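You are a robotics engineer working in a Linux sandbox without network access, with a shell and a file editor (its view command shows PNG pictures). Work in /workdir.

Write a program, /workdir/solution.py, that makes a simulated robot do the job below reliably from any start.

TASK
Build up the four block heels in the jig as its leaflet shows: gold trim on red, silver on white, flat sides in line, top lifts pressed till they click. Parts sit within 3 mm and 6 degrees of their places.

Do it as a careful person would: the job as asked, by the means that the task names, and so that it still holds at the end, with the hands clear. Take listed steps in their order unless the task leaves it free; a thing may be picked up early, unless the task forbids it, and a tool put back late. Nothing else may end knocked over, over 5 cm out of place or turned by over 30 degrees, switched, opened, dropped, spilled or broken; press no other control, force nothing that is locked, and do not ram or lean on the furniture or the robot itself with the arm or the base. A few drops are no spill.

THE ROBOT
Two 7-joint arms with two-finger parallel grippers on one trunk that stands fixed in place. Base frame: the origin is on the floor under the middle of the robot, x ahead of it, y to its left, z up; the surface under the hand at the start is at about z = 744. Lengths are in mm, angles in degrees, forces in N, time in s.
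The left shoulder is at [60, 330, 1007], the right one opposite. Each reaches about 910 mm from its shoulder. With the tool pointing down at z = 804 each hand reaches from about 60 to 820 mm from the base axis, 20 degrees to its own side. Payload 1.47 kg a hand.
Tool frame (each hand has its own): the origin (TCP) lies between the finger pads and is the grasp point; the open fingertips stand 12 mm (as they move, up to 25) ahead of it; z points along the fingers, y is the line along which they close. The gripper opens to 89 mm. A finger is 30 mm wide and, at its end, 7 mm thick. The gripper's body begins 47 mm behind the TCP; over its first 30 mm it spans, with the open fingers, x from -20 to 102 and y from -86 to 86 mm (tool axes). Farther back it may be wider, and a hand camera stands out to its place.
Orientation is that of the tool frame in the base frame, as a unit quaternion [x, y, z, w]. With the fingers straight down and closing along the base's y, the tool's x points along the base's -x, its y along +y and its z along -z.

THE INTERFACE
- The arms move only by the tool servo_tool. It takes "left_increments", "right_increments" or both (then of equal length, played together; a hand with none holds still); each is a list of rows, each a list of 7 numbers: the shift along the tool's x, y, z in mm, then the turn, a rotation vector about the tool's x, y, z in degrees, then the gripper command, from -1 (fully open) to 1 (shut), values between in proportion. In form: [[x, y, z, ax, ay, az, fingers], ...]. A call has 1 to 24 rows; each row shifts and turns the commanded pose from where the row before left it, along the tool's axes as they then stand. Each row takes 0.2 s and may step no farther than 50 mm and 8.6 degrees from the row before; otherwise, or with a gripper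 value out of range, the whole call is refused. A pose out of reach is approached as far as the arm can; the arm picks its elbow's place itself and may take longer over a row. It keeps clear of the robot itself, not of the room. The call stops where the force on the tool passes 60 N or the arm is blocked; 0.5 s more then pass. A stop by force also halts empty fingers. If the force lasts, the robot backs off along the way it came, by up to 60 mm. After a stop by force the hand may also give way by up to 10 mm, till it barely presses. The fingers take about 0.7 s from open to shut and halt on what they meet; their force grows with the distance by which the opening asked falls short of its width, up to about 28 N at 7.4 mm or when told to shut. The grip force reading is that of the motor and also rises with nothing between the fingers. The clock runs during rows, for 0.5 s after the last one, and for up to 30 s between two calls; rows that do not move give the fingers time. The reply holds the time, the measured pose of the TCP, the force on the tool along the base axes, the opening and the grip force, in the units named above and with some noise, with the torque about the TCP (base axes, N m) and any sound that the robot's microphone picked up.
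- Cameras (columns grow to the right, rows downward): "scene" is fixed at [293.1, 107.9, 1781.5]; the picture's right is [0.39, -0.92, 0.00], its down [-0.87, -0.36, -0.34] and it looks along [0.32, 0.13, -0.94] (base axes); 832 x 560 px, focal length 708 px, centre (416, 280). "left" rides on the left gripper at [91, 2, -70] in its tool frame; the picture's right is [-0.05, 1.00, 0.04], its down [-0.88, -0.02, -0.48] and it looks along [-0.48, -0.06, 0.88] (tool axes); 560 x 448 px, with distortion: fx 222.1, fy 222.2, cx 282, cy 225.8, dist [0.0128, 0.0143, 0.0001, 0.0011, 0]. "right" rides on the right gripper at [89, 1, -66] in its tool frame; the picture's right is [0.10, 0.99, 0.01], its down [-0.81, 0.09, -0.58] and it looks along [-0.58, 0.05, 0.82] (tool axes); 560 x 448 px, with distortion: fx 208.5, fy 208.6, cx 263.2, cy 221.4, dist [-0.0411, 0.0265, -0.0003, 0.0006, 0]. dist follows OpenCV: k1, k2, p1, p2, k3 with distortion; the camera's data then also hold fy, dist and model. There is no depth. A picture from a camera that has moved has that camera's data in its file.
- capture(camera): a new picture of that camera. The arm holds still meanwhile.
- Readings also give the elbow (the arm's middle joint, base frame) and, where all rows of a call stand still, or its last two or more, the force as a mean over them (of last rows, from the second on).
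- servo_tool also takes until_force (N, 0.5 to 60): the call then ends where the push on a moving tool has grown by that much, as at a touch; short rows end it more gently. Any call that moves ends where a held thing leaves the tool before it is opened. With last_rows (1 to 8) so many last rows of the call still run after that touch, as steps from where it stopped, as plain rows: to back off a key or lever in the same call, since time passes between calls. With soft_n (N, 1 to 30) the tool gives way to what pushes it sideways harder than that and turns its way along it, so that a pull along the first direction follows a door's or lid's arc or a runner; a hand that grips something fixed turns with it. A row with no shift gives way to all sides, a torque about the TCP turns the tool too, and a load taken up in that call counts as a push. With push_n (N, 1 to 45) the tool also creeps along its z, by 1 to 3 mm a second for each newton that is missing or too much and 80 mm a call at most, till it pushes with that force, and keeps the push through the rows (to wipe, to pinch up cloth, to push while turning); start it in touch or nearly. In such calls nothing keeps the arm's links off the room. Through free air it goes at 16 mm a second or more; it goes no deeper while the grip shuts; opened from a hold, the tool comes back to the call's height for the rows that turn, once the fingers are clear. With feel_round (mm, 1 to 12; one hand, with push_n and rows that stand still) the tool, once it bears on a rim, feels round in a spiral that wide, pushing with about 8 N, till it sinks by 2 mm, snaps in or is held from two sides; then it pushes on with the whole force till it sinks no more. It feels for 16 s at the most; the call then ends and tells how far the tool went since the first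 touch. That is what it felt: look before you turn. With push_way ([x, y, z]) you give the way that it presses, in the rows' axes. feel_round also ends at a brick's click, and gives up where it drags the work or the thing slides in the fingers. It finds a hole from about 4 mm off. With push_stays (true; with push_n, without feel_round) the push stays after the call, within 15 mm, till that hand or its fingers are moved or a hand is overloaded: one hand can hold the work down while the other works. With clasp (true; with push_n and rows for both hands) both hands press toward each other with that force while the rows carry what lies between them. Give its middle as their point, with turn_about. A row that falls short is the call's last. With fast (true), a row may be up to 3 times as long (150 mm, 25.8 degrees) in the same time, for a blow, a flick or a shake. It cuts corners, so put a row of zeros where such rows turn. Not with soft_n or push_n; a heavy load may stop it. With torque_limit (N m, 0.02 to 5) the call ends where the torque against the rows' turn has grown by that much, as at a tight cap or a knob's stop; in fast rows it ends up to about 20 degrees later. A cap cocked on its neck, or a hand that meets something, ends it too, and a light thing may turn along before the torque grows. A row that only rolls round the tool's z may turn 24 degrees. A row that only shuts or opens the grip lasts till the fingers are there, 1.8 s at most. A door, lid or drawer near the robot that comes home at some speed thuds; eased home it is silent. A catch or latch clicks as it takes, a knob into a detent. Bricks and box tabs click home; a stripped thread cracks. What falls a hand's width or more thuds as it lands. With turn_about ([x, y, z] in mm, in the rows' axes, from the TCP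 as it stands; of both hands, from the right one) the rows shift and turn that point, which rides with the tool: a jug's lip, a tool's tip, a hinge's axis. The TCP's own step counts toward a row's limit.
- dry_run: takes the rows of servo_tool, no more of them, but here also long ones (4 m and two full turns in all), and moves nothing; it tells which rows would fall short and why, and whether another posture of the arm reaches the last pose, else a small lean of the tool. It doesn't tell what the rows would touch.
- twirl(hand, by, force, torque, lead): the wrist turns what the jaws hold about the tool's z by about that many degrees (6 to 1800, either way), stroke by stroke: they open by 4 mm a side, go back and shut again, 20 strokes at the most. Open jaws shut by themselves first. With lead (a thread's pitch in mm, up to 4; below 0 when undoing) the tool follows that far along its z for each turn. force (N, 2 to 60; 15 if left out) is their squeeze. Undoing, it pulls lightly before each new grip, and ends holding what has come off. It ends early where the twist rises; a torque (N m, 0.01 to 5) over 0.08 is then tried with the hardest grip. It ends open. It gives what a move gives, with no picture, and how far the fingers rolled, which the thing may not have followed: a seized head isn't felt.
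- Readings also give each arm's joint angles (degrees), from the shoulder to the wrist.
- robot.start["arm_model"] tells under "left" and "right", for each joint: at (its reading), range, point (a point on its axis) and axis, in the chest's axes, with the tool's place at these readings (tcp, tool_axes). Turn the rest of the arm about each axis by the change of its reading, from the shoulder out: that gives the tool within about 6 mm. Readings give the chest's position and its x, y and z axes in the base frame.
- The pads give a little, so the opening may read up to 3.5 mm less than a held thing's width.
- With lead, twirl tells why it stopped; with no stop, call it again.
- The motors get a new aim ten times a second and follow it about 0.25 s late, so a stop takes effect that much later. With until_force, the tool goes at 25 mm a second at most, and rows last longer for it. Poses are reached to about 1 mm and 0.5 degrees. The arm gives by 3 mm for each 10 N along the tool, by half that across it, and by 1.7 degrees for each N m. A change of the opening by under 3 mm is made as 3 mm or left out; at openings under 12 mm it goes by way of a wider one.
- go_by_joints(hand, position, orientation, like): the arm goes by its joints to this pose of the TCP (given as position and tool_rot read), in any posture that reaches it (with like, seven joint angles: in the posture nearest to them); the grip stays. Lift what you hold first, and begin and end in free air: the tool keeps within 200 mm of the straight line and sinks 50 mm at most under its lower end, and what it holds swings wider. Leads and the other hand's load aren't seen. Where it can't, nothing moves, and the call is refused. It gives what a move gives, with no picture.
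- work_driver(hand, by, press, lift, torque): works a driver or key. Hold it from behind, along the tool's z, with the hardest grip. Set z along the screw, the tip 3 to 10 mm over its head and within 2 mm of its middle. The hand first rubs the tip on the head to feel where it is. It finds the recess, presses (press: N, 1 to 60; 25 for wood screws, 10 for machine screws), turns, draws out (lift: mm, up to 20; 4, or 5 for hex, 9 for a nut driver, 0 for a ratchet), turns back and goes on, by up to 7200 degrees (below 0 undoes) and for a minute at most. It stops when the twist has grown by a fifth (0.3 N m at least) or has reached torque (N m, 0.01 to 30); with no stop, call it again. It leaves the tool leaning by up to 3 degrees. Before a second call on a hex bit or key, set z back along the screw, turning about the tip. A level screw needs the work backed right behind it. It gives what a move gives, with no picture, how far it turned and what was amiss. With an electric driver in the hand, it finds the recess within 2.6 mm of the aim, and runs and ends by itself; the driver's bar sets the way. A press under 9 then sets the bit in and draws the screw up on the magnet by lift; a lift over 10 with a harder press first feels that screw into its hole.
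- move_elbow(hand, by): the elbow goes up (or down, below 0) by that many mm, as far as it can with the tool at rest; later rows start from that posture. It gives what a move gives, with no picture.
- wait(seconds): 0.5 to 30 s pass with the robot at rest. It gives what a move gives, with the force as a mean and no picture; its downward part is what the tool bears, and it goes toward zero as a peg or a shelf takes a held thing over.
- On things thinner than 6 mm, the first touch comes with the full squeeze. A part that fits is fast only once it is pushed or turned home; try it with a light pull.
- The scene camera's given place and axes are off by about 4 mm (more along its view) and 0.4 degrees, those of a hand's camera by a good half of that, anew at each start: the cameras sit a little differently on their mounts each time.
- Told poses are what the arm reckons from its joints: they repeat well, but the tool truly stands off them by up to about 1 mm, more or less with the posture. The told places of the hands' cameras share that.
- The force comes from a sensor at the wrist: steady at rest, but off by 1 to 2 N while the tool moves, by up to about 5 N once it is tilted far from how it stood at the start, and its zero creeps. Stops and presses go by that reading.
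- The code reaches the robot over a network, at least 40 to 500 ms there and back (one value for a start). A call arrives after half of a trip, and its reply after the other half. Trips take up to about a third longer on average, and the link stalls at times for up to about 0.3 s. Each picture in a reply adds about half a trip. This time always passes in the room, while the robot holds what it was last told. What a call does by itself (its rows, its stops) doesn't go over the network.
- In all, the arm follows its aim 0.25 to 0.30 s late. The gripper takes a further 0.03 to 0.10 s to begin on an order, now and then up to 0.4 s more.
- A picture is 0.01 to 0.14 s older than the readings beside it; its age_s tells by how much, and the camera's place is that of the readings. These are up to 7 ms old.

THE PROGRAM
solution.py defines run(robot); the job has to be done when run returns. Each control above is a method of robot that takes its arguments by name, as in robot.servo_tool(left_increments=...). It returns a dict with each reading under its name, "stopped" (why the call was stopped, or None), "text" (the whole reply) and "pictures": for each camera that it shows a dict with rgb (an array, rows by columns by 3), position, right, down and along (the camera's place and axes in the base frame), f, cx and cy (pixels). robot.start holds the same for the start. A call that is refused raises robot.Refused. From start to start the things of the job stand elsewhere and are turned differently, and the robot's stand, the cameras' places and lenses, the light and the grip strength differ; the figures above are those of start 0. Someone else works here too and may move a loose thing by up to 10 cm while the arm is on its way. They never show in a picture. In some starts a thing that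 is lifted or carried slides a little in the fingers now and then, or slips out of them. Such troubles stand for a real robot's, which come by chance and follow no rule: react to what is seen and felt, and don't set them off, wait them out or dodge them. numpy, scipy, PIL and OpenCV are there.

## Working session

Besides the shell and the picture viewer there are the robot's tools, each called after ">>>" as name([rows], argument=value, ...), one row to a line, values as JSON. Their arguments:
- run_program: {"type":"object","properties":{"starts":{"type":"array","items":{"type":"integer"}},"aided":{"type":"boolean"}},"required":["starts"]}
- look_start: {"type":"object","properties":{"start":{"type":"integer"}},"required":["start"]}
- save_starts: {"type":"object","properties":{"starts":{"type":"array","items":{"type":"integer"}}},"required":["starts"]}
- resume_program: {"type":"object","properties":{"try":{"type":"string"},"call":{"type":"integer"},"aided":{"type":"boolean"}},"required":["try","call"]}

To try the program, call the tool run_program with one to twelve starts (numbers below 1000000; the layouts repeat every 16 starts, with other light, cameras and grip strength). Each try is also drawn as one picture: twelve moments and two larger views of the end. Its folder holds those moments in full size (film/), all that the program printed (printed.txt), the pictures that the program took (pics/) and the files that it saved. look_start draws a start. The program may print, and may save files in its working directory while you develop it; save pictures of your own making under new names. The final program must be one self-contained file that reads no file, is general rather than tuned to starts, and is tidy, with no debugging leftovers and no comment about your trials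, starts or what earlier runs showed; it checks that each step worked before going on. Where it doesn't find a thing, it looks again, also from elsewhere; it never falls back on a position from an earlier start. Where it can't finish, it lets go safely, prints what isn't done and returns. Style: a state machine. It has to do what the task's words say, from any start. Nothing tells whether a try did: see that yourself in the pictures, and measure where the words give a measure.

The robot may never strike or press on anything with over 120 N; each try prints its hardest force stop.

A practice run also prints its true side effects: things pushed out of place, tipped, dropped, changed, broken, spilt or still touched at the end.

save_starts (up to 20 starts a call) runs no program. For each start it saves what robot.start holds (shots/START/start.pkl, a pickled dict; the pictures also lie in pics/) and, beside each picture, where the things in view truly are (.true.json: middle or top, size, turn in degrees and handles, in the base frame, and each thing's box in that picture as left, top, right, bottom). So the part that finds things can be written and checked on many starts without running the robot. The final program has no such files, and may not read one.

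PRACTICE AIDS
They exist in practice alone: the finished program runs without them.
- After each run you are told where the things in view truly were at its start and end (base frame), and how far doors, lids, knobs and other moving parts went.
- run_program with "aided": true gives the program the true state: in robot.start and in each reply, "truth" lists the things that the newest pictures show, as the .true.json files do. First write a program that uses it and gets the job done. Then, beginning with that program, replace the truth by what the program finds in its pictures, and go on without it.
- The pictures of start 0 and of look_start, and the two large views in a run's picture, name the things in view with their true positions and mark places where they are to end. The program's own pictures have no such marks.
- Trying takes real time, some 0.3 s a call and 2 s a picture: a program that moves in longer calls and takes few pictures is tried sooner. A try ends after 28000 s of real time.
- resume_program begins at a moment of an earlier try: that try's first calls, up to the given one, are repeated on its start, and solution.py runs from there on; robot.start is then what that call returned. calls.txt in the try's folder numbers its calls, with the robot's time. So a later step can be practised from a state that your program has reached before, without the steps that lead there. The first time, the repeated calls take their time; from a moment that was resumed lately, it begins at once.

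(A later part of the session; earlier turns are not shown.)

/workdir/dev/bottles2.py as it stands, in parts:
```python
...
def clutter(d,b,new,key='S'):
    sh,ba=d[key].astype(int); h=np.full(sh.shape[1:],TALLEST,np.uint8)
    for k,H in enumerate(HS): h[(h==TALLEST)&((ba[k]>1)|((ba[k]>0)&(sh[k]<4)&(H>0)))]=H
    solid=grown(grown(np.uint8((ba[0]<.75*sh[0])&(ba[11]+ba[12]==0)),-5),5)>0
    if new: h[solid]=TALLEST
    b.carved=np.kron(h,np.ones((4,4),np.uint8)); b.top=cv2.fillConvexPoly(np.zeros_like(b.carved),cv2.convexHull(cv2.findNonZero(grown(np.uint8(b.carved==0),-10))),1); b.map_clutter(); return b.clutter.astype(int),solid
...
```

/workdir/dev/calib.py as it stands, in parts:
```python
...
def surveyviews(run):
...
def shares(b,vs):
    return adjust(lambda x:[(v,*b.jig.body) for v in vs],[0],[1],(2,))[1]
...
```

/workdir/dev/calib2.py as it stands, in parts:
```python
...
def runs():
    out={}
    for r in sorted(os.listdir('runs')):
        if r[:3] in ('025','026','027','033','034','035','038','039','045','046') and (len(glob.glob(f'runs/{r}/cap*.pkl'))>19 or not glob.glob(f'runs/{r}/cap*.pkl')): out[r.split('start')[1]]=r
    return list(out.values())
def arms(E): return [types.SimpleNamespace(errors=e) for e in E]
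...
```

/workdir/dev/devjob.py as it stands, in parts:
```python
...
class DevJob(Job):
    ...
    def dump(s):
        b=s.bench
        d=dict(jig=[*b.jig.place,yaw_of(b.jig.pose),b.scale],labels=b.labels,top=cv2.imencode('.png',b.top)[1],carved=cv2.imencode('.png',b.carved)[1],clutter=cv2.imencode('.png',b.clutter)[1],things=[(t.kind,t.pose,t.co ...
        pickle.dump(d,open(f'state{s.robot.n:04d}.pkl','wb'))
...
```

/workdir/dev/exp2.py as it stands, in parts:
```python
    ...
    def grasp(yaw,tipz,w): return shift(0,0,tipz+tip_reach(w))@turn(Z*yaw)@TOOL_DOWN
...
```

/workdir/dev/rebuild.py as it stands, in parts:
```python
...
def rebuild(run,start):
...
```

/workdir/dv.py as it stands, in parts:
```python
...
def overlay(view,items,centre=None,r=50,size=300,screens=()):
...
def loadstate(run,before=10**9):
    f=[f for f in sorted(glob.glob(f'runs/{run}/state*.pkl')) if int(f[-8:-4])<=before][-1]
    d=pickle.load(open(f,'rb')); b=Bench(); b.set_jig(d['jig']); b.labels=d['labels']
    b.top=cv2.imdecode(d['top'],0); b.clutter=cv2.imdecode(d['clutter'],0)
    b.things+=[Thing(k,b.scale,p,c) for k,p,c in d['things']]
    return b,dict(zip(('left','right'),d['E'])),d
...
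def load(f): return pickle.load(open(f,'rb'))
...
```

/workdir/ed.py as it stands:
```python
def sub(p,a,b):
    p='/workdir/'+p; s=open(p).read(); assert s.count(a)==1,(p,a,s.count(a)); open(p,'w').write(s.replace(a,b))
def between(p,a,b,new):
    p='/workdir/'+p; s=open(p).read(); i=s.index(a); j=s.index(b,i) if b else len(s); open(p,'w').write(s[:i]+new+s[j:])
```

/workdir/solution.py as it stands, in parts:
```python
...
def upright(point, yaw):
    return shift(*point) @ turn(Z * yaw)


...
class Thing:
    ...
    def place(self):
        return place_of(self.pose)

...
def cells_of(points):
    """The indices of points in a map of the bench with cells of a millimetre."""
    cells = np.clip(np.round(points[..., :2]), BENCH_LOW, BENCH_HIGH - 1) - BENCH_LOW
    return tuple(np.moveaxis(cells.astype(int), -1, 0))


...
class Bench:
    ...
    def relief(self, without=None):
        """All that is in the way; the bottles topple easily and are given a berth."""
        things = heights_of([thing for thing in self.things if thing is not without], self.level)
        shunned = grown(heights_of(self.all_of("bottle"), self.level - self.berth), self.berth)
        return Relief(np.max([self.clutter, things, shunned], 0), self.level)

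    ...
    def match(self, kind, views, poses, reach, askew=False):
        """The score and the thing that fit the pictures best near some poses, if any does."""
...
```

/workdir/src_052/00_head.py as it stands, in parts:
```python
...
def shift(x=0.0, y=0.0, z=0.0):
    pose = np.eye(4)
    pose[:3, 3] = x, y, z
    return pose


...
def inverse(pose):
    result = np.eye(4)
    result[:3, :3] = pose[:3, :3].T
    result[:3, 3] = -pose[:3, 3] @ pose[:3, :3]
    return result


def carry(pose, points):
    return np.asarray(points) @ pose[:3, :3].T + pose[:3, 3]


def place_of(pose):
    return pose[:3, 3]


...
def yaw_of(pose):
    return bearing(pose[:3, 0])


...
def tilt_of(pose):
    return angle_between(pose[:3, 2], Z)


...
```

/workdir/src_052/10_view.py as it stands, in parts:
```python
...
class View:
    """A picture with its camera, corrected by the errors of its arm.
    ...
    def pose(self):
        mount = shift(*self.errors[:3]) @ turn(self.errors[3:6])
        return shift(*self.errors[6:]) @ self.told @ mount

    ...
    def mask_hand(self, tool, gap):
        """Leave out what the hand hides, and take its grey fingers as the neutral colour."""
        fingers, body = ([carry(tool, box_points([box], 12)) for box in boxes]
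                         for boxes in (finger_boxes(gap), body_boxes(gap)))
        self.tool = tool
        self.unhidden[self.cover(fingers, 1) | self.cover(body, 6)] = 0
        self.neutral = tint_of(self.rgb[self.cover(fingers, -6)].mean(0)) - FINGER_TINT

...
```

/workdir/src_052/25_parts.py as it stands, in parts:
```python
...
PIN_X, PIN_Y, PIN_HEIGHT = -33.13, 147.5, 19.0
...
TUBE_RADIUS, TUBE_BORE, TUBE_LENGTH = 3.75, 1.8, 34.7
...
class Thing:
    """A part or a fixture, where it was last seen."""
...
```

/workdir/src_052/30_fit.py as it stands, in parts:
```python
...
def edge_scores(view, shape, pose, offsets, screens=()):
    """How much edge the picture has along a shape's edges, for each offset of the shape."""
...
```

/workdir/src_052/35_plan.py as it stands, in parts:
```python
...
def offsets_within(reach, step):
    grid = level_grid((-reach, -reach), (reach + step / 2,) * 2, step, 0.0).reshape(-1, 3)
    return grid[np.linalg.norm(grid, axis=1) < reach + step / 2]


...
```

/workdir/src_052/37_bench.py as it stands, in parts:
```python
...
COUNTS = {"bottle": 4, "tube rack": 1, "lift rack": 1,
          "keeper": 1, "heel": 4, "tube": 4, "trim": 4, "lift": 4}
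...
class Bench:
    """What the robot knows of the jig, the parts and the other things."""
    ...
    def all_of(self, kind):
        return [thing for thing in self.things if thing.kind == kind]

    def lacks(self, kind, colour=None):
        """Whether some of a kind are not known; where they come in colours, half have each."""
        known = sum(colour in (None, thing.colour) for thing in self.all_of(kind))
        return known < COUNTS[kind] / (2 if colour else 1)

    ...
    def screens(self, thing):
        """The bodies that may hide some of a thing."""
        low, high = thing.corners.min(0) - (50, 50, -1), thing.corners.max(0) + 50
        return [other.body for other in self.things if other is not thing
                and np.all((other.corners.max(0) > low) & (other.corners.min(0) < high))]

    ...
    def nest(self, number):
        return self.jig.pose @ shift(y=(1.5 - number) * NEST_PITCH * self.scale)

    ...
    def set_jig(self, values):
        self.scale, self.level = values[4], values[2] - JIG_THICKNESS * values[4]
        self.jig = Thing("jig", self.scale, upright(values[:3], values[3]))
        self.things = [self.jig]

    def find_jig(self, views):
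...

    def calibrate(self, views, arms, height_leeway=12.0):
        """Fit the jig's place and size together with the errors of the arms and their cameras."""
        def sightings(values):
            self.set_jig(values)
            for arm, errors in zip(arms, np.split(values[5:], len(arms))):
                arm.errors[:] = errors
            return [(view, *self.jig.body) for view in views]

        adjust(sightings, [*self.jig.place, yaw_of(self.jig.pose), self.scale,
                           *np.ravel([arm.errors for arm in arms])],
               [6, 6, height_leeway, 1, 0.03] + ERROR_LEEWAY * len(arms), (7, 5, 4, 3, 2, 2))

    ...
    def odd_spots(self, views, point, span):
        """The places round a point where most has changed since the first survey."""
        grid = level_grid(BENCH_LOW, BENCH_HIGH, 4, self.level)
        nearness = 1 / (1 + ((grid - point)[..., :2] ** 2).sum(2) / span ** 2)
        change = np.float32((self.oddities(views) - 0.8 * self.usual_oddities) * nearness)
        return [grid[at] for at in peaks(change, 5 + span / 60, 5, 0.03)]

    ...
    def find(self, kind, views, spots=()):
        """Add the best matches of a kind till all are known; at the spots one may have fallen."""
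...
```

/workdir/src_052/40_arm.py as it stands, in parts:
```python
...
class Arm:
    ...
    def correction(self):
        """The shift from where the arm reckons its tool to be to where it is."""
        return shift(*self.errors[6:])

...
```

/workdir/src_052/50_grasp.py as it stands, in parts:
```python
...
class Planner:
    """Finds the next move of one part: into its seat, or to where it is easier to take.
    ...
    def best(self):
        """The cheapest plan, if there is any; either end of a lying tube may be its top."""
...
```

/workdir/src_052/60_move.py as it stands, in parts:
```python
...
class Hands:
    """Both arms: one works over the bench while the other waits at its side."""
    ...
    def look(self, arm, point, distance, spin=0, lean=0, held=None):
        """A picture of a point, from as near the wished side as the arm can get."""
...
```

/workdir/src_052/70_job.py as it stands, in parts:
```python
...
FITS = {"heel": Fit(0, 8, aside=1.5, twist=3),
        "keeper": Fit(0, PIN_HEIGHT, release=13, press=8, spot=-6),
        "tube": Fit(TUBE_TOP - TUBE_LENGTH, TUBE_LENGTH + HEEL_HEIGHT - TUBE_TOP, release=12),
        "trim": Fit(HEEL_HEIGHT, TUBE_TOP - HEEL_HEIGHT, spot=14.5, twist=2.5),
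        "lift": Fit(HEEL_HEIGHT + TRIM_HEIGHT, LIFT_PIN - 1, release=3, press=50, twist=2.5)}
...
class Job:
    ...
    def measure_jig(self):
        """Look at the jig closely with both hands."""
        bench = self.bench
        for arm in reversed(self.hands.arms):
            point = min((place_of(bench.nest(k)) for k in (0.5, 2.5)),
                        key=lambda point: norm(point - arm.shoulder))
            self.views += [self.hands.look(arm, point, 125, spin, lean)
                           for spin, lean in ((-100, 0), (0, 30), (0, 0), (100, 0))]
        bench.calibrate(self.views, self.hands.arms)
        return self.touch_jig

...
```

View /workdir/v/a155.png

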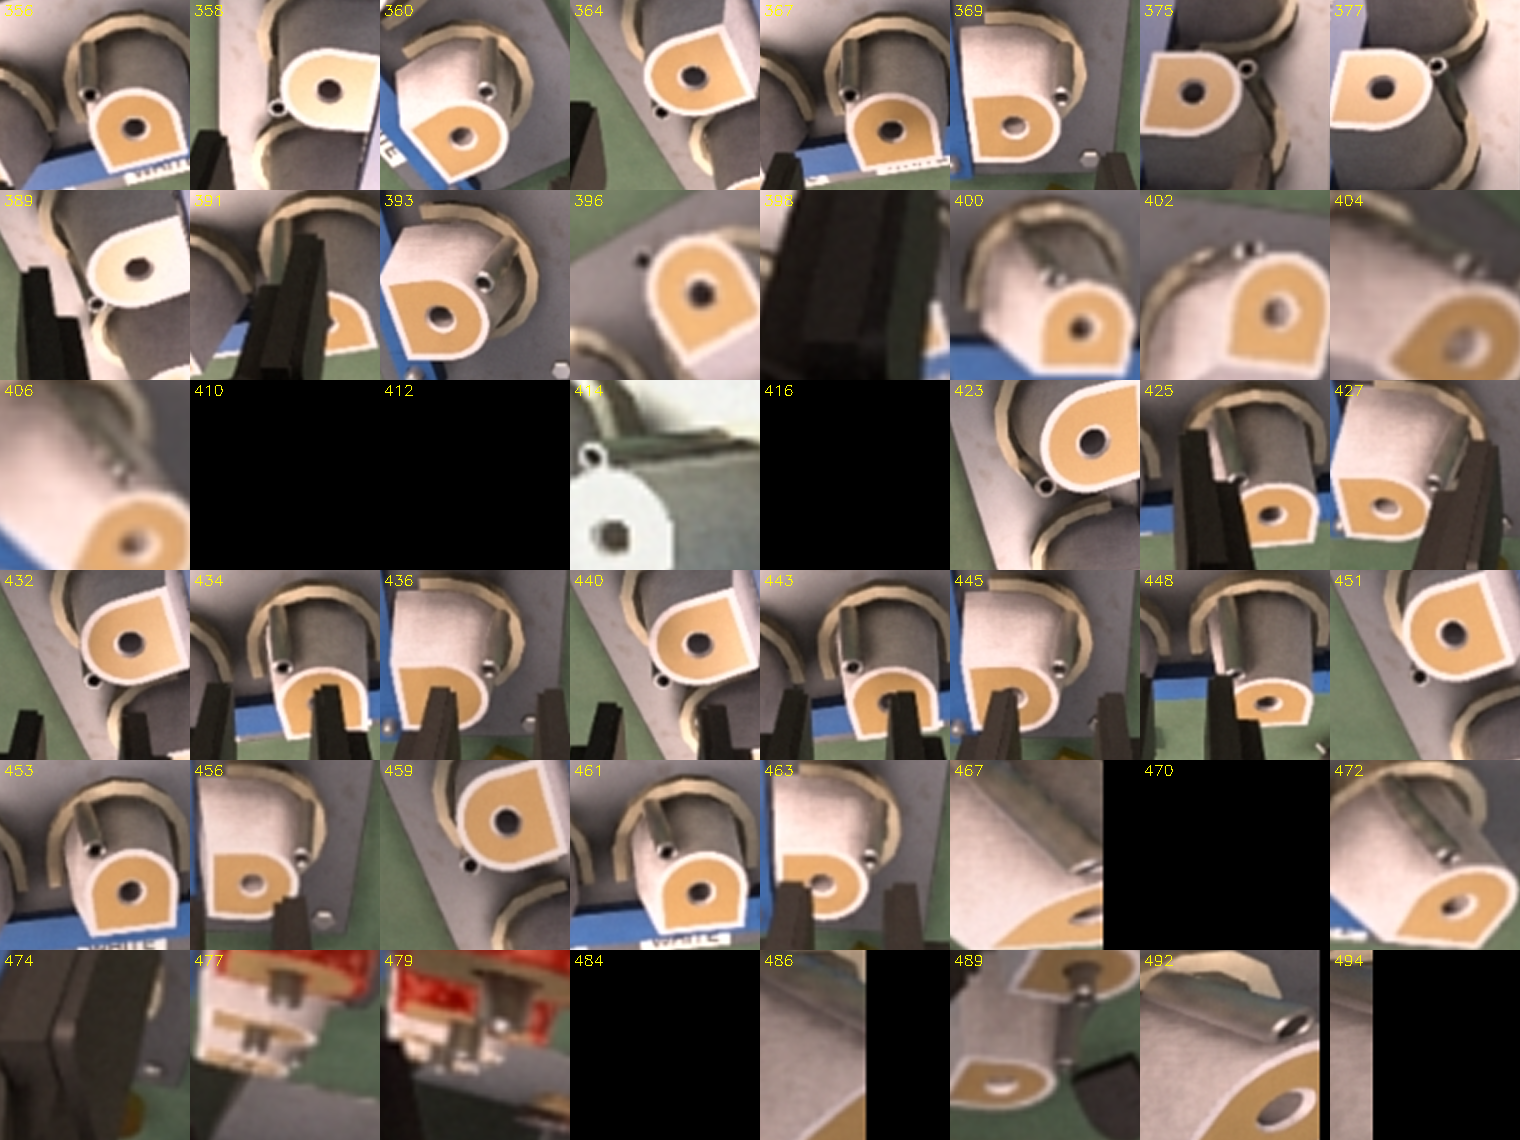

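>>> save_starts(starts=[155])

```text
shots/155: start.pkl, pics/000_scene.true.json, pics/000_right.true.json, pics/000_left.true.json
```

```bash
cd /workdir && cat dev/rebuild.py dev/drop.py dev/lostfirst.py; sed -n 318,362p runs/052_start155/calls.txt | awk '{printf "%s:%s ", $1,$4}'; ls runs/052_start155/pics | grep -c png; grep -c capture runs/052_start155/calls.txt
```

```text
import dv
from dv import *
from dev.pc import *
class R: pass
def rebuild(run,start):
    r=R(); r.start=load(f'shots/{start}/start.pkl'); b=Bench(); H=Hands(r,b); A={a.side:a for a in H.arms}; vs=[]
    for f in [f for f in sorted(glob.glob(f'runs/{run}/pics/*.json')) if '/000_' not in f][:18]:
        a=A[f.split('_')[-1][:-5]]; d=json.load(open(f)); d['rgb']=np.array(Image.open(f[:-4]+'png').convert('RGB'))
        v=View(d,a.errors); v.raw=d["rgb"]; v.mask_hand(v.told@inverse(a.camera),88.8); vs.append(v)
    E=H.arms
    b.find_jig(vs[:10]); b.calibrate(vs[:10],E); b.calibrate(vs,E); b.read_labels(vs)
    m=b.map_clutter; b.map_clutter=lambda:None; b.carve(vs); raw=b.carved.copy(); b.map_clutter=m; m()
    for k in COUNTS: b.find(k,vs)
    del b.map_clutter
    return b,H,vs,raw
if __name__=='__main__':
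    b,H,vs,raw=rebuild(*sys.argv[1:])
    pickle.dump(dict(raw=raw,top=b.top,carved=b.carved,clutter=b.clutter,jig=[*b.jig.place,yaw_of(b.jig.pose),b.scale],things=[(t.kind,t.pose,t.colour) for t in b.things[1:]]),open(f'dev/bench{sys.argv[2]}.pkl','wb'))
    ims=[cv2.applyColorMap(m,cv2.COLORMAP_JET)*(0.55+0.45*b.top[...,None]) for m in (raw,b.clutter)]
    cv2.imwrite('v/a.png',np.hstack([cv2.resize(i[::-1,::-1].astype(np.uint8),None,fx=.42,fy=.42,interpolation=cv2.INTER_AREA) for i in ims]))
    print(b.level,len(b.things))


# practice only: let parts fall on their way, and let the real recovery deal with them
class DevJob(DevJob):
    def __init__(s, robot):
        s.rng=np.random.default_rng(int(sum(robot.start['left_position'])*10)+SEED); s.dropped=set()
        super().__init__(robot)
    def choose(s):
        if s.step.troubles>=4 or s.step.moves>9:
            print('GAVE UP',s.step); s.step.done=True
            if s.step.kind in('heel','keeper'): return s.finish
        if next((t for t in s.steps if not t.done),s.step).kind==STOP: return s.finish
        return Job.choose(s)
    def carry_over(s):
        arm,part=s.arm,s.part
        if part.kind not in DROP or s.step in s.dropped: return Job.carry_over(s)
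        s.dropped.add(s.step)
        over=s.step.fit.mouth+(50 if part.kind in('heel','keeper') else 30)
        end=shift(z=over)@s.plan.goal@inverse(arm.hold); f=s.rng.choice([0.4,0.7,0.9,1.0])
        p=place_of(arm.pose)*(1-f)+place_of(end)*f; p[2]=end[2,3]+s.rng.uniform(0,20)*(f<1); way=unit(place_of(end-arm.pose)*(1,1,0))*(40 if f<1 else 10)
        T=moved_to(end,p-way)@turn(Y*s.rng.uniform(-1,1)*(25 if part.kind=='heel' else 3))
        if not arm.reaches(T): T=shift(*-way)@end
        s.hands.go(arm,T,part)
        arm.grip=-1.; arm.nudge(way*2,stride=35); arm.open_to(0); arm.nudge(-way/2)
        s.robot.note('! dropped',f)
        raise Trouble('let fall')


_choose0=Job.choose
def choose(s):
    if s.step.moves==0 and s.step is s.steps[0]:
        s.step=next(t for t in s.steps if not t.done); s.inspect(s.lost_at)
    return _choose0(s)
Job.choose=choose
318:capture 319:go_by_joints 320:capture 321:servo_tool 322:go_by_joints 323:go_by_joints 324:capture 325:go_by_joints 326:capture 327:go_by_joints 328:capture 329:go_by_joints 330:go_by_joints 331:go_by_joints 332:servo_tool 333:capture 334:servo_tool 335:capture 336:servo_tool 337:servo_tool 338:servo_tool 339:servo_tool 340:servo_tool 341:servo_tool 342:servo_tool 343:servo_tool 344:go_by_joints 345:go_by_joints 346:go_by_joints 347:capture 348:go_by_joints 349:capture 350:go_by_joints 351:capture 352:go_by_joints 353:capture 354:go_by_joints 355:capture 356:go_by_joints 357:capture 358:go_by_joints 359:capture 360:go_by_joints 361:capture 362:go_by_joints 139
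136
```

```bash
cd /workdir && cat > dev/r155.py <<'EOF'
from dev.rebuild import *
import os
run='052_start155'
def seat(b,kind,n): return b.jig.pose@shift(PIN_X*b.scale) if kind=='keeper' else b.nest(n)@shift(z=FITS[kind].seat*b.scale)
if not os.path.exists('runs/x155/state0001.pkl'):
    b,H,vs,raw=rebuild(run,155); steps=[]
    for kind in FITS:
        for n in range(COUNTS[kind]):
            if kind in('heel','keeper') or (kind=='tube' and n<3):
                used=[i for i,_ in steps]
                t=[t for t in b.all_of(kind) if b.things.index(t) not in used and (kind!='heel' or t.colour==b.labels[n])][0]; t.pose=seat(b,kind,n); steps.append((b.things.index(t),True))
            else: steps.append((None,False))
    parts=[b.things[i] if i else None for i,_ in steps]
    b.things.remove([t for t in b.all_of('tube') if t not in parts][0])
    steps=[(b.things.index(p) if p else None,bool(p)) for p in parts]
    os.makedirs('runs/x155',exist_ok=True)
    pickle.dump(dict(jig=[*b.jig.place,yaw_of(b.jig.pose),b.scale],labels=b.labels,top=cv2.imencode('.png',b.top)[1],carved=cv2.imencode('.png',b.carved)[1],clutter=cv2.imencode('.png',b.clutter)[1],things=[(t.kind,t.pose,t.colour) for t in b.things[1:]],E=[a.errors for a in H.arms],steps=steps),open('runs/x155/state0001.pkl','wb'))
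def fresh():
    b,E,d=loadstate('x155'); b.carved=cv2.imdecode(d['carved'],0); r=R(); r.start=load('shots/155/start.pkl'); H=Hands(r,b)
    for a in H.arms: a.errors[:]=E[a.side]
    return b,H
def view(H,n,gap):
    f=glob.glob(f'runs/{run}/pics/{n:03d}_*.json')[0]; a=H.arms['right' in f]; d=json.load(open(f)); d['rgb']=np.array(Image.open(f[:-4]+'png').convert('RGB'))
    v=View(d,a.errors); v.raw=d['rgb']; v.mask_hand(a.correction@v.told@inverse(a.camera),gap); return v
if __name__=='__main__':
    ims=[]
    for ns,gap in (((364,367,369),50),((389,391,393),16),((432,434,436),50),((440,443,445),50),((451,453,456),50)):
        b,H=fresh(); vs=[view(H,n,gap) for n in ns]; p=place_of(b.nest(3))*[1,1,0]+Z*b.level if ns[0]==364 else np.array([593,272,b.level])
        b.find('tube',vs,[*b.odd_spots(vs,p,80),p])
        if b.lacks('tube'): print(ns,'none'); continue
        t=b.things[-1]; L=inverse(b.nest(3))@t.pose; print(ns,'foot',place_of(L),'top',carry(L,Z*TUBE_LENGTH*b.scale),round(tilt_of(L)),end=' ')
        ims.append(np.vstack([overlay(v,[t.body],(590,270,785),32,260,b.screens(t)) for v in vs]))
        p=Planner(b,H.arms,t,seat(b,'tube',3),[]).best()
        if p:
            T=t.pose@p.grasp.tool; print(p.arm.side,round(p.cost,1),p.grasp.good_for,round(p.grasp.width,1),round(p.grasp.opening,1),'lean',round(180-tilt_of(T)),'ends in tool',carry(inverse(p.grasp.tool),[Z*0,Z*35])-Z*25)
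        else: print('no plan')
    cv2.imwrite('v/b155.png',np.hstack(ims)[...,::-1])
    for n in (375,377,448,467,470,472,474,477,479,484,486,489,492,494):
        T=view(H,n,20).tool; print(n,place_of(inverse(b.nest(3))@T@shift(z=25)).round(1),round(180-tilt_of(T)))
EOF
python3 -m dev.r155
```

```text
Traceback (most recent call last):
  File "/workdir/dev/r155.py", line 11, in <module>
    t=[t for t in b.all_of(kind) if b.things.index(t) not in used and (kind!='heel' or t.colour==b.labels[n])][0]; t.pose=seat(b,kind,n); steps.append((b.things.index(t),True))
      ~~~~~~~~~~~~~~~~~~~~~~~~~~~~~~~~~~~~~~~~~~~~~~~~~~~~~~~~~~~~~~~~~~~~~~~~~~~~~~~~~~~~~~~~~~~~~~~~~~~~~~~~^^^
IndexError: list index out of range
```

View /workdir/v/b155.png

```text
The path /workdir/v/b155.png does not exist. Please provide a valid path.
```

```bash
cd /workdir && python3 - <<'EOF'
from ed import *
between('dev/r155.py','    for kind in FITS:','    os.makedirs','''    print([(t.kind,t.colour) for t in b.things]); b.things=[t for t in b.things if t.kind not in('heel','keeper','tube')]
    for kind in FITS:
        for n in range(COUNTS[kind]):
            if kind in('heel','keeper') or (kind=='tube' and n<3):
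                steps.append((len(b.things),True)); b.things.append(Thing(kind,b.scale,seat(b,kind,n),b.labels[n] if kind=='heel' else None))
            else: steps.append((None,False))
''')
EOF
python3 -m dev.r155
```

```text
[('jig', None), ('bottle', None), ('tube rack', None), ('tube', None), ('tube', None), ('tube', None), ('tube', None), ('lift rack', None), ('keeper', None), ('heel', 'red'), ('heel', 'red'), ('trim', 'silver'), ('trim', 'gold'), ('trim', 'gold'), ('trim', 'silver'), ('lift', None)]
(364, 367, 369) foot [-52.68  22.56   3.19] top [-51.91 -12.74   3.18] 90 left 21.7 0 35.3 49.3 lean 0 ends in tool [[ 12.5  -17.65  -3.08]
 [ 12.5   17.35  -3.07]]
(389, 391, 393) foot [-9.31 29.79 11.72] top [24.95 21.27 11.72] 90 no plan
(432, 434, 436) foot [-4.48 38.02  4.15] top [27.68 24.16  8.66] 83 no plan
(440, 443, 445) foot [-3.91 36.41  3.91] top [29.13 24.75  8.31] 83 no plan
(451, 453, 456) foot [20.71 13.16  8.64] top [15.68 11.29 43.53] 9 no plan
375 [ 46.5 -49.3  80.6] 62
377 [ 44.1 -54.3  47.9] 62
448 [32.3 28.1 65.7] 15
467 [ 51.1 192.7  62.1] 15
470 [ 43.4 176.6 113.1] 0
472 [ 43.6 176.7 112.9] 0
474 [ 44.5 176.7 112.7] 0
477 [-39.6 230.7  93.8] 45
479 [-38.8 225.3  61.6] 45
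484 [-52.3 208.   72.2] 5
486 [-44.4 209.1  72.8] 0
489 [-51.3 207.6  72.4] 5
492 [-64.8 143.   59.9] 0
494 [-63.5 136.4  28. ] 0
```

View /workdir/v/b155.png

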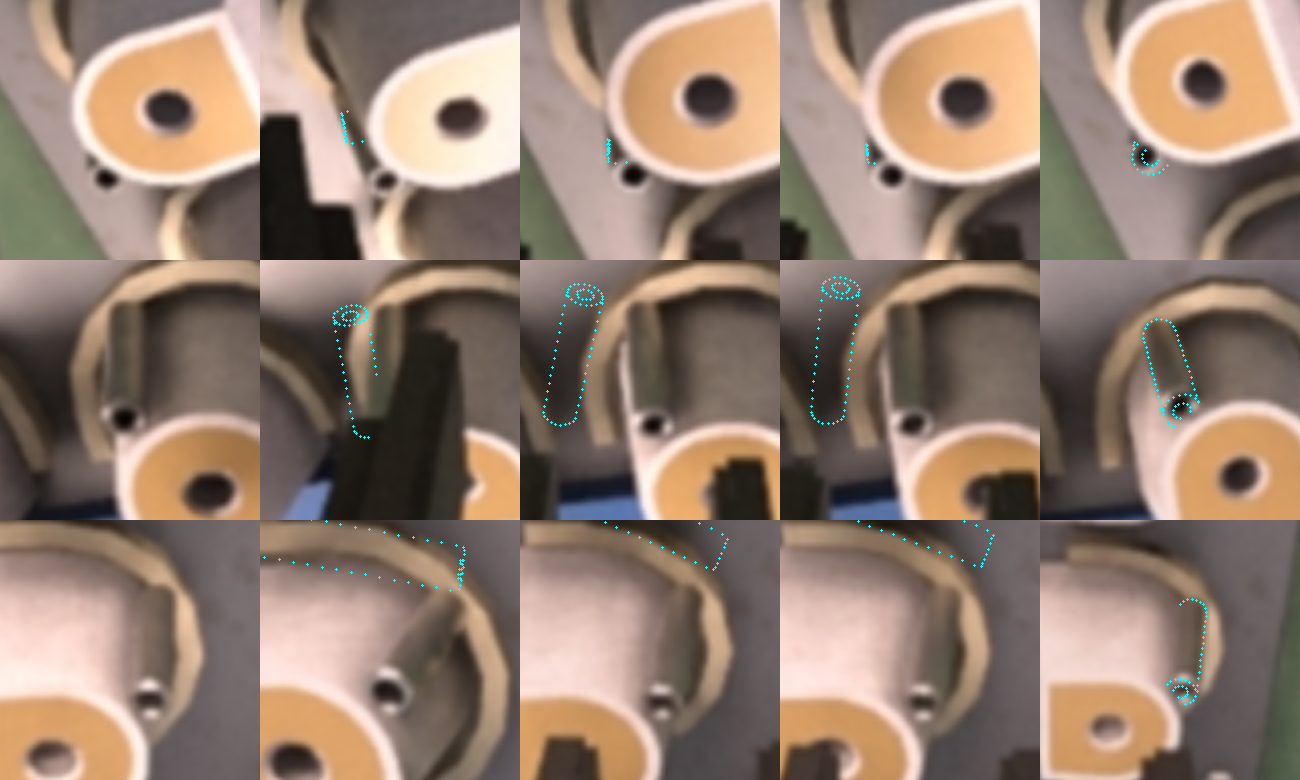

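```bash
cd /workdir; python3 - <<'EOF'
from dev.r155 import *
fs=[f for f in sorted(glob.glob(f'runs/{run}/pics/*.png')) if '/000_' not in f][:18]
ims=[cv2.resize(cv2.imread(f),(280,224),interpolation=cv2.INTER_AREA) for f in fs]
cv2.imwrite('v/c155.png',np.vstack([np.hstack(ims[i:i+6]) for i in (0,6,12)]))
EOF
```

```text
(no output)
```

View /workdir/v/c155.png

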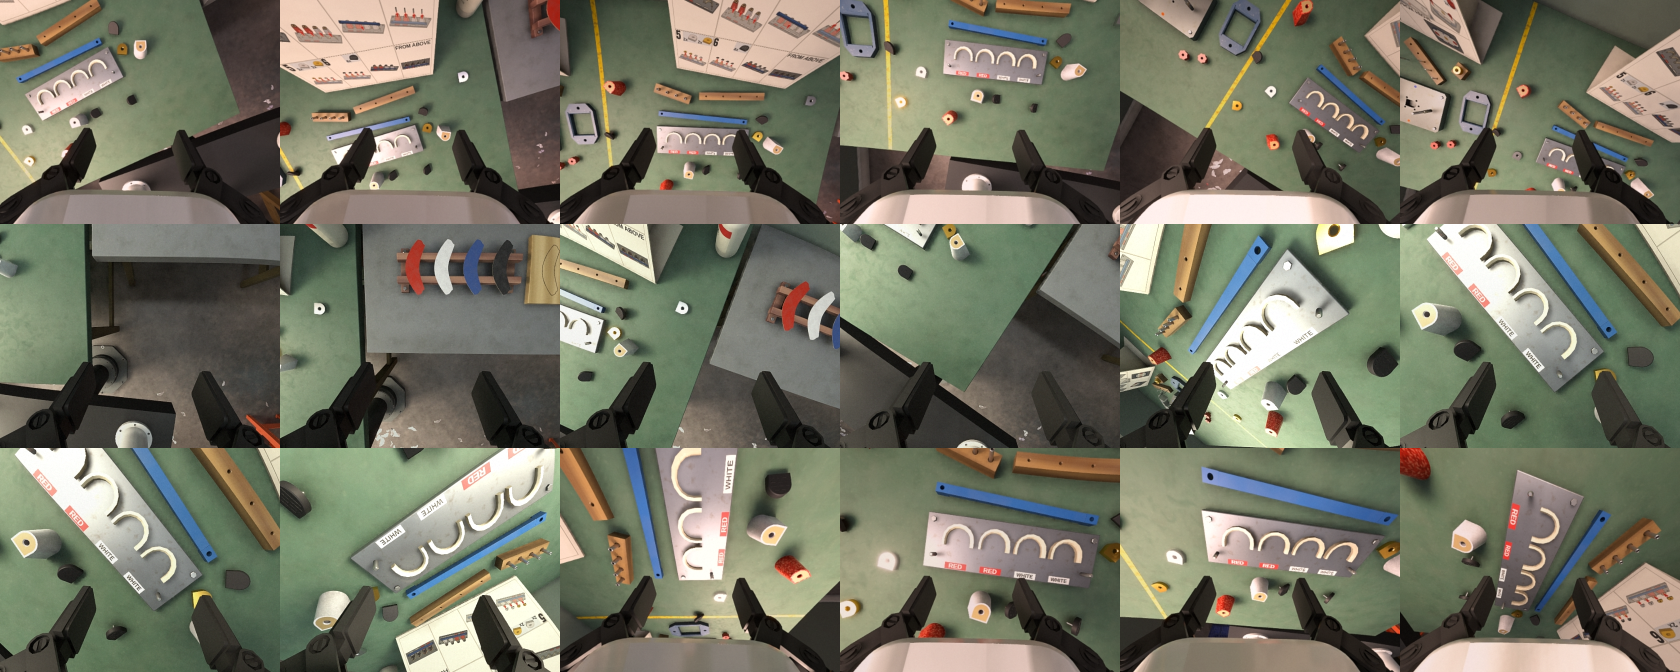

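```bash
cd /workdir && cmp solution.py dev/solution_052.py && cat > t.py <<'EOF'
from dev.r155 import *
b,H,vs,raw=rebuild(run,155)
print(b.level,b.scale,b.jig.place,[a.errors for a in H.arms]); print([(t.kind,t.place.round()) for t in b.things if t.kind in('bottle','heel','lift')])
for k,p,y in (('heel',(440,399),-96),('heel',(576,102),69)):
    print(b.top[cells_of(np.array([*p,0.]))],b.clutter[cells_of(np.array([*p,0.]))],b.match(k,vs,[upright((*p,b.level),y+90)],4))
ims=[cv2.applyColorMap(m,cv2.COLORMAP_JET)*(0.55+0.45*b.top[...,None]) for m in (raw,b.relief().layers[...,0].copy())]
cv2.imwrite('v/d155.png',np.hstack([cv2.resize(i[::-1,::-1].astype(np.uint8),None,fx=.42,fy=.42,interpolation=cv2.INTER_AREA) for i in ims]))
EOF
python3 t.py
```

```text
745.4735325305882 1.0173722013844906 [568.01 362.53 757.58] [array([-2.35,  2.69, -0.46, -0.06,  0.11,  0.13,  1.63, -1.61]), array([-0.49, -6.23,  1.07, -0.13,  0.06, -0.05, -1.58,  1.6 ])]
[('bottle', array([977., -45., 746.])), ('heel', array([727., 686., 745.])), ('heel', array([347., 480., 745.])), ('lift', array([544., 714., 755.]))]
1 60 None
1 60 None
```

```bash
cd /workdir && cat dev/calib2.py dev/calstat.py; cat > t.py <<'EOF'
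from dev.r155 import *
from dev.calib import scores,shares,surveyviews
vs,E=surveyviews(run); b=Bench()
class A: pass
arms=[A(),A()]
for a,e in zip(arms,E): a.errors=e
b.find_jig(vs[:10]); print(b.jig.place,b.scale); b.calibrate(vs[:10],arms); print(b.jig.place,b.scale,E); print(shares(b,vs))
for k in range(3):
    b.calibrate(vs,arms); print(b.jig.place,b.scale,E); print(shares(b,vs))
    if k==0: cv2.imwrite('v/e155.png',np.vstack([np.hstack([overlay(v,[b.jig.body],b.jig.place,200,390) for v in vs[i:i+4]]) for i in (10,14)])[...,::-1])
EOF
python3 t.py
```

```text
from dev.calib import *
import types
def runs():
    out={}
    for r in sorted(os.listdir('runs')):
        if r[:3] in ('025','026','027','033','034','035','038','039','045','046') and (len(glob.glob(f'runs/{r}/cap*.pkl'))>19 or not glob.glob(f'runs/{r}/cap*.pkl')): out[r.split('start')[1]]=r
    return list(out.values())
def arms(E): return [types.SimpleNamespace(errors=e) for e in E]
if __name__=='__main__':
    os.makedirs('dev/cal_',exist_ok=True)
    for run in runs()[::-1][int(sys.argv[1])::2]:
        f=f'dev/cal_/{run}.pkl'
        if os.path.exists(f) and len(sys.argv)<3: continue
        vs,E=surveyviews(run); b=Bench()
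        if os.path.exists(f): J0=load(f)['J0']
        else: b.find_jig(vs[:10]); J0=[*b.jig.place,yaw_of(b.jig.pose),b.scale]
        res=dict(J0=J0)
        for name,lee in (('old',.001),('new',1)):
            dv.ERROR_LEEWAY[6:]=lee,lee
            b.set_jig(J0); E[0][:]=0; E[1][:]=0
            b.calibrate(vs[:10],arms(E)); b.calibrate(vs,arms(E)); b.calibrate(vs,arms(E),.01)
            res[name]=dict(J=[*b.jig.place,yaw_of(b.jig.pose),b.scale],E=np.array(E),sh=shares(b,vs))
        pickle.dump(res,open(f,'wb'))
import glob,pickle,numpy as np
np.set_printoptions(precision=2,suppress=True,linewidth=170)
R={f[9:-4]:pickle.load(open(f,'rb')) for f in sorted(glob.glob('dev/cal_/*'))}
print(len(R))
for n in ('old','new'):
    m=np.array([np.nanmin(r[n]['sh'][10:]) for r in R.values()]); print(n,'min close share',np.sort(m)[:12],np.mean([np.nanmean(r[n]['sh'][10:]) for r in R.values()]))
    E=np.array([r[n]['E'] for r in R.values()]); print(' mean',E.mean((0,1)),'sd',E.std((0,1)),'max',np.abs(E).max((0,1)))
d=np.array([r['new']['E'][0,6:]-r['new']['E'][1,6:] for r in R.values()]); print('arm diff',d.mean(0),d.std(0),np.sort(np.hypot(*d.T))[-10:])
for k,r in R.items():
    if min(np.nanmin(r[n]['sh'][10:]) for n in('old','new'))<.68 or np.abs(r['new']['E']-r['old']['E'])[:,:2].max()>1.2: print(k,r['old']['sh'][10:],r['new']['sh'][10:],r['new']['E'][0,6:]-r['new']['E'][1,6:],(r['new']['E']-r['old']['E'])[:,:3].ravel())
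[569.97 362.13 753.95] 1.0500000000000003
[566.68 362.92 756.87] 1.0164633937365732 [array([-1.74,  3.06,  0.27, -0.02,  0.05,  0.13,  0.49, -1.21]), array([-4.74, -2.84,  0.44,  0.76,  0.05, -0.58, -0.4 ,  1.18])]
[0.89 0.88 0.89 0.84 0.87 0.85  nan  nan 0.41 0.42 0.25 0.4  0.36 0.24 0.84 0.9  0.83 0.77]
[568.01 362.53 757.58] 1.0173722013844906 [array([-2.35,  2.69, -0.46, -0.06,  0.11,  0.13,  1.63, -1.61]), array([-0.49, -6.23,  1.07, -0.13,  0.06, -0.05, -1.58,  1.6 ])]
[0.9  0.86 0.89 0.84 0.87 0.85  nan  nan 0.56 0.52 0.73 0.61 0.61 0.28 0.89 0.91 0.85 0.86]
[567.72 362.76 757.52] 1.0170112927901034 [array([-2.35,  2.65, -0.35, -0.06,  0.1 ,  0.12,  1.34, -1.41]), array([-1.57, -6.44,  1.65, -0.32,  0.3 , -0.04, -1.28,  1.39])]
[0.9  0.88 0.89 0.84 0.87 0.85  nan  nan 0.41 0.24 0.71 0.6  0.61 0.25 0.88 0.92 0.85 0.86]
[567.12 363.33 757.48] 1.0160485053371189 [array([-2.33,  2.61, -0.18, -0.06,  0.1 ,  0.11,  0.73, -0.89]), array([-3.14, -4.32,  2.26, -0.2 ,  0.72, -0.03, -0.65,  0.86])]
[0.9  0.89 0.89 0.84 0.86 0.84  nan  nan 0.42 0.2  0.73 0.66 0.64 0.27 0.88 0.91 0.85 0.87]
```

View /workdir/v/e155.png

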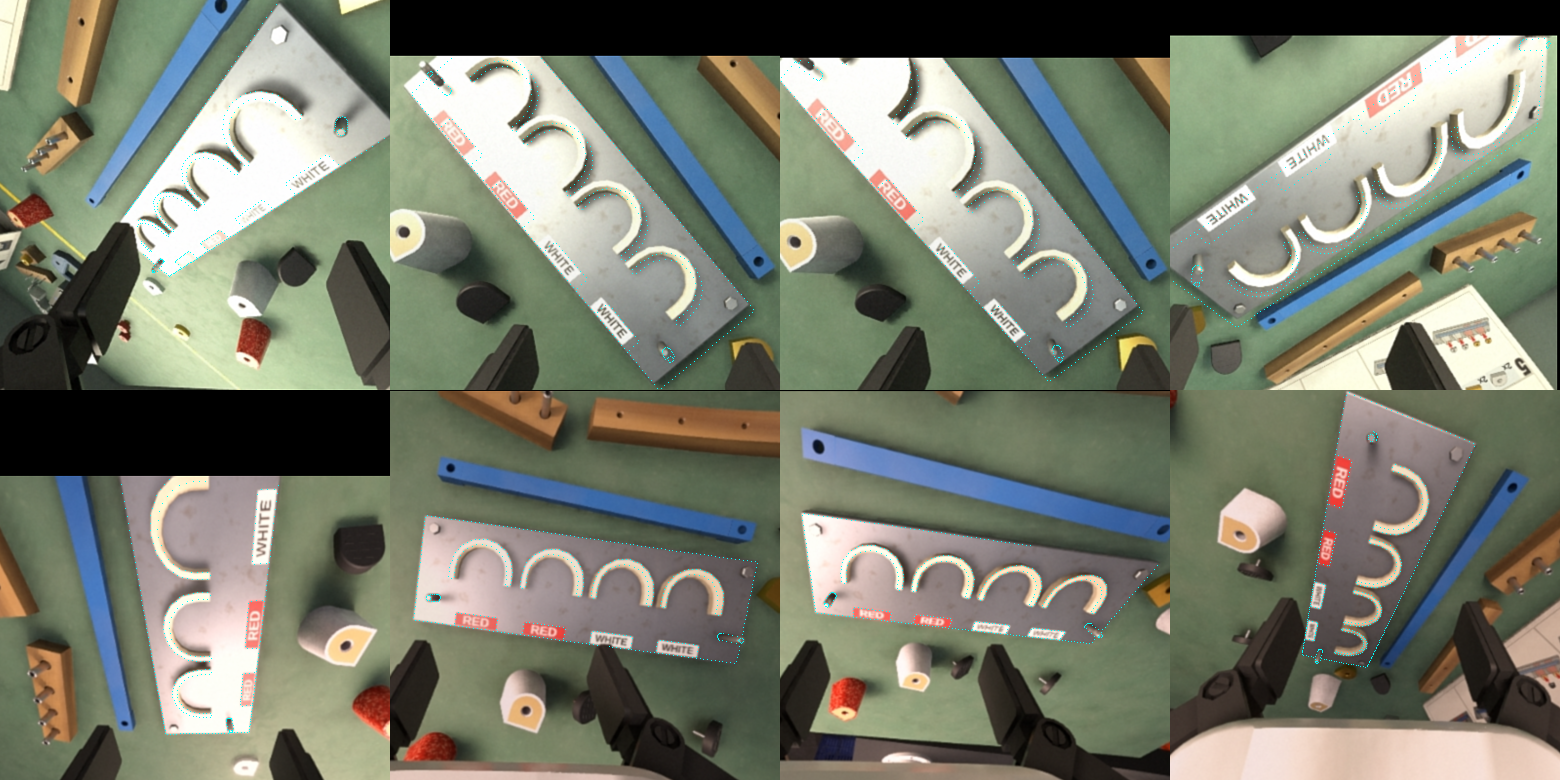

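>>> save_starts(starts=[146,147,148,149,150,151,152,153,154,156,157])

```text
shots/146: start.pkl, pics/000_scene.true.json, pics/000_right.true.json, pics/000_left.true.json
shots/147: start.pkl, pics/000_scene.true.json, pics/000_right.true.json, pics/000_left.true.json
shots/148: start.pkl, pics/000_scene.true.json, pics/000_right.true.json, pics/000_left.true.json
shots/149: start.pkl, pics/000_scene.true.json, pics/000_right.true.json, pics/000_left.true.json
shots/150: start.pkl, pics/000_scene.true.json, pics/000_right.true.json, pics/000_left.true.json
shots/151: start.pkl, pics/000_scene.true.json, pics/000_right.true.json, pics/000_left.true.json
shots/152: start.pkl, pics/000_scene.true.json, pics/000_right.true.json, pics/000_left.true.json
shots/153: start.pkl, pics/000_scene.true.json, pics/000_right.true.json, pics/000_left.true.json
shots/154: start.pkl, pics/000_scene.true.json, pics/000_right.true.json, pics/000_left.true.json
shots/156: start.pkl, pics/000_scene.true.json, pics/000_right.true.json, pics/000_left.true.json
shots/157: start.pkl, pics/000_scene.true.json, pics/000_right.true.json, pics/000_left.true.json
```

```bash
cd /workdir; cat > t.py <<'EOF'
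from dev.r155 import *
from dev.calib import scores,shares,surveyviews
from dev.calib2 import arms
vs,E=surveyviews(run); b=Bench(); A=arms(E)
b.find_jig(vs[:10]); b.calibrate(vs[:10],A)
for e in E: e[:]=0
off=offsets_within(14,1)
for v in vs:
    s=edge_scores(v,*b.jig.body,off); print(off[s.argmax()][:2],round(float(s.max()),2),end=' | ')
print()
off=offsets_within(9,.75)
for a in A:
    s=sum(edge_scores(v,*b.jig.body,-off@v.pose[:3,:3].T) for v in vs if v.errors is a.errors); a.errors[:3]=off[s.argmax()]
print(E)
for k in range(2):
    b.calibrate(vs,A); print(b.jig.place,b.scale,E); print(shares(b,vs))
EOF
python3 t.py
```

```text
[ 2. -1.] 0.54 | [ 2. -1.] 0.43 | [3. 0.] 0.54 | [3. 1.] 0.54 | [4. 3.] 0.49 | [4. 1.] 0.45 | [-14.  -3.] 0.0 | [-14.  -3.] 0.0 | [-3.  7.] 0.42 | [2. 7.] 0.36 | [-2.  4.] 0.4 | [-1.  0.] 0.41 | [-1.  1.] 0.42 | [1. 5.] 0.35 | [-2. -1.] 0.57 | [3. 0.] 0.57 | [3. 1.] 0.54 | [0. 5.] 0.49 | 
[array([-0.75,  3.  ,  0.  ,  0.  ,  0.  ,  0.  ,  0.  ,  0.  ]), array([ 0.75, -0.75,  0.  ,  0.  ,  0.  ,  0.  ,  0.  ,  0.  ])]
[566.02 364.66 757.38] 1.0171864484382829 [array([-2.35,  2.62, -0.25, -0.05,  0.11,  0.11, -0.39,  0.49]), array([-1.66, -1.05,  3.25, -0.06,  0.33, -0.12,  0.41, -0.54])]
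[0.9  0.88 0.89 0.84 0.87 0.84  nan  nan 0.7  0.68 0.76 0.9  0.91 0.89 0.89 0.91 0.85 0.87]
[566.03 364.67 757.36] 1.0173219772889472 [array([-2.36,  2.61, -0.25, -0.05,  0.11,  0.11, -0.39,  0.5 ]), array([-1.71, -1.09,  3.22, -0.07,  0.34, -0.12,  0.41, -0.55])]
[0.9  0.88 0.89 0.84 0.87 0.84  nan  nan 0.7  0.68 0.76 0.91 0.91 0.88 0.89 0.91 0.86 0.87]
```

```bash
cd /workdir && python3 - <<'EOF'
from ed import *
sub('src/37_bench.py','''    def calibrate(self, views''','''    def calibrate_roughly(self, views, arm):
        """Find the shift of an arm's camera on its mount with which the jig fits its views best."""
        arm.errors[:], shifts = 0, offsets_within(8, 0.75)
        scores = sum(edge_scores(view, *self.jig.body, -shifts @ view.pose[:3, :3].T)
                     for view in views)
        arm.errors[:3] = shifts[scores.argmax()]

    def calibrate(self, views''')
sub('src/70_job.py','''            self.views += [self.hands.look(arm, point, 125, spin, lean)
                           for spin, lean in ((-100, 0), (0, 30), (0, 0), (100, 0))]
''','''            views = [self.hands.look(arm, point, 125, spin, lean)
                     for spin, lean in ((-100, 0), (0, 30), (0, 0), (100, 0))]
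            bench.calibrate_roughly(views, arm)
            self.views += views
''')
sub('dev/rebuild.py','b.calibrate(vs[:10],E); b.calibrate(vs,E);','b.calibrate(vs[:10],E); b.calibrate_roughly(vs[10:14],E[1]); b.calibrate_roughly(vs[14:],E[0]); b.calibrate(vs,E); b.calibrate(vs,E);')
sub('dev/calib2.py',"'045','046')","'045','046','052')")
EOF
cat > dev/calib3.py <<'EOF'
from dev.calib2 import *
os.makedirs('dev/cal3_',exist_ok=True)
for run in runs()[::-1][int(sys.argv[1])::2]:
    f=f'dev/cal_/{run}.pkl'; of=f'dev/cal3_/{run}.pkl'
    if os.path.exists(of): continue
    vs,E=surveyviews(run); b=Bench(); A=arms(E)
    if os.path.exists(f): b.set_jig(load(f)['J0'])
    else: b.find_jig(vs[:10])
    J=lambda:[*b.jig.place,yaw_of(b.jig.pose),b.scale]; res=dict(J0=J())
    b.calibrate(vs[:10],A); J1=J(); E1=np.array(E); res['J1']=J1; res['E1']=E1
    for name in ('old','new'):
        if name=='old' and os.path.exists(f): res[name]=load(f)['new']; continue
        b.set_jig(J1); E[0][:],E[1][:]=E1
        if name=='new': b.calibrate_roughly(vs[10:14],A[1]); b.calibrate_roughly(vs[14:],A[0]); res['rough']=np.array(E)
        b.calibrate(vs,A); b.calibrate(vs,A,.01); res[name]=dict(J=J(),E=np.array(E),sh=shares(b,vs))
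    pickle.dump(res,open(of,'wb'))
EOF
(timeout 560 python3 -m dev.calib3 0 > v/a0.txt 2>&1 & timeout 560 python3 -m dev.calib3 1 > v/a1.txt 2>&1; wait); cat v/a0.txt v/a1.txt | tail; sed 's/cal_/cal3_/; s/f\[9:/f[10:/' dev/calstat.py > dev/calstat3.py; python3 dev/calstat3.py
```

```text
90
old min close share [0.25 0.56 0.59 0.64 0.64 0.68 0.68 0.7  0.71 0.74 0.75 0.75] 0.9207453482680851
 mean [-0.53  0.39  0.89 -0.07  0.05  0.01  0.03 -0.  ] sd [1.45 1.8  2.75 0.15 0.14 0.17 0.37 0.4 ] max [4.91 6.39 7.13 0.41 0.45 0.42 1.36 1.43]
new min close share [0.56 0.59 0.64 0.64 0.68 0.68 0.7  0.7  0.74 0.75 0.75 0.75] 0.9225450048844019
 mean [-0.53  0.42  0.89 -0.07  0.05  0.01  0.   -0.  ] sd [1.46 1.73 2.75 0.15 0.14 0.17 0.35 0.37] max [4.91 4.15 7.12 0.4  0.45 0.42 0.95 1.22]
arm diff [-0.08 -0.  ] [0.69 0.74] [1.58 1.62 1.66 1.68 1.72 1.74 1.81 2.13 2.44 2.51]
025_start23 [0.96 0.64 0.89 0.96 0.97 0.98 0.94 0.98] [0.97 0.64 0.89 0.96 0.98 0.98 0.94 0.98] [ 0.22 -0.31] [-0.    0.01 -0.03  0.01  0.03 -0.02]
026_start42 [0.92 0.97 0.95 0.98 0.98 0.56 0.95 0.97] [0.92 0.97 0.95 0.98 0.98 0.56 0.95 0.97] [-0.73 -1.2 ] [-0.    0.01 -0.01  0.    0.01 -0.01]
038_start113 [0.64 0.81 0.78 0.85 0.93 0.92 0.88 0.85] [0.64 0.82 0.78 0.86 0.93 0.92 0.88 0.85] [ 0.6  -0.45] [-0.    0.   -0.01 -0.01  0.01 -0.01]
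038_start116 [0.98 0.96 0.93 0.97 0.92 0.59 0.76 0.95] [0.98 0.96 0.93 0.97 0.92 0.59 0.76 0.95] [-0.06  0.18] [ 0.01 -0.01 -0.    0.    0.   -0.  ]
052_start155 [0.71 0.6  0.62 0.25 0.89 0.91 0.85 0.87] [0.76 0.91 0.91 0.88 0.89 0.91 0.86 0.87] [-0.81  1.05] [-0.02 -0.06  0.15 -0.35  5.31  1.61]
```

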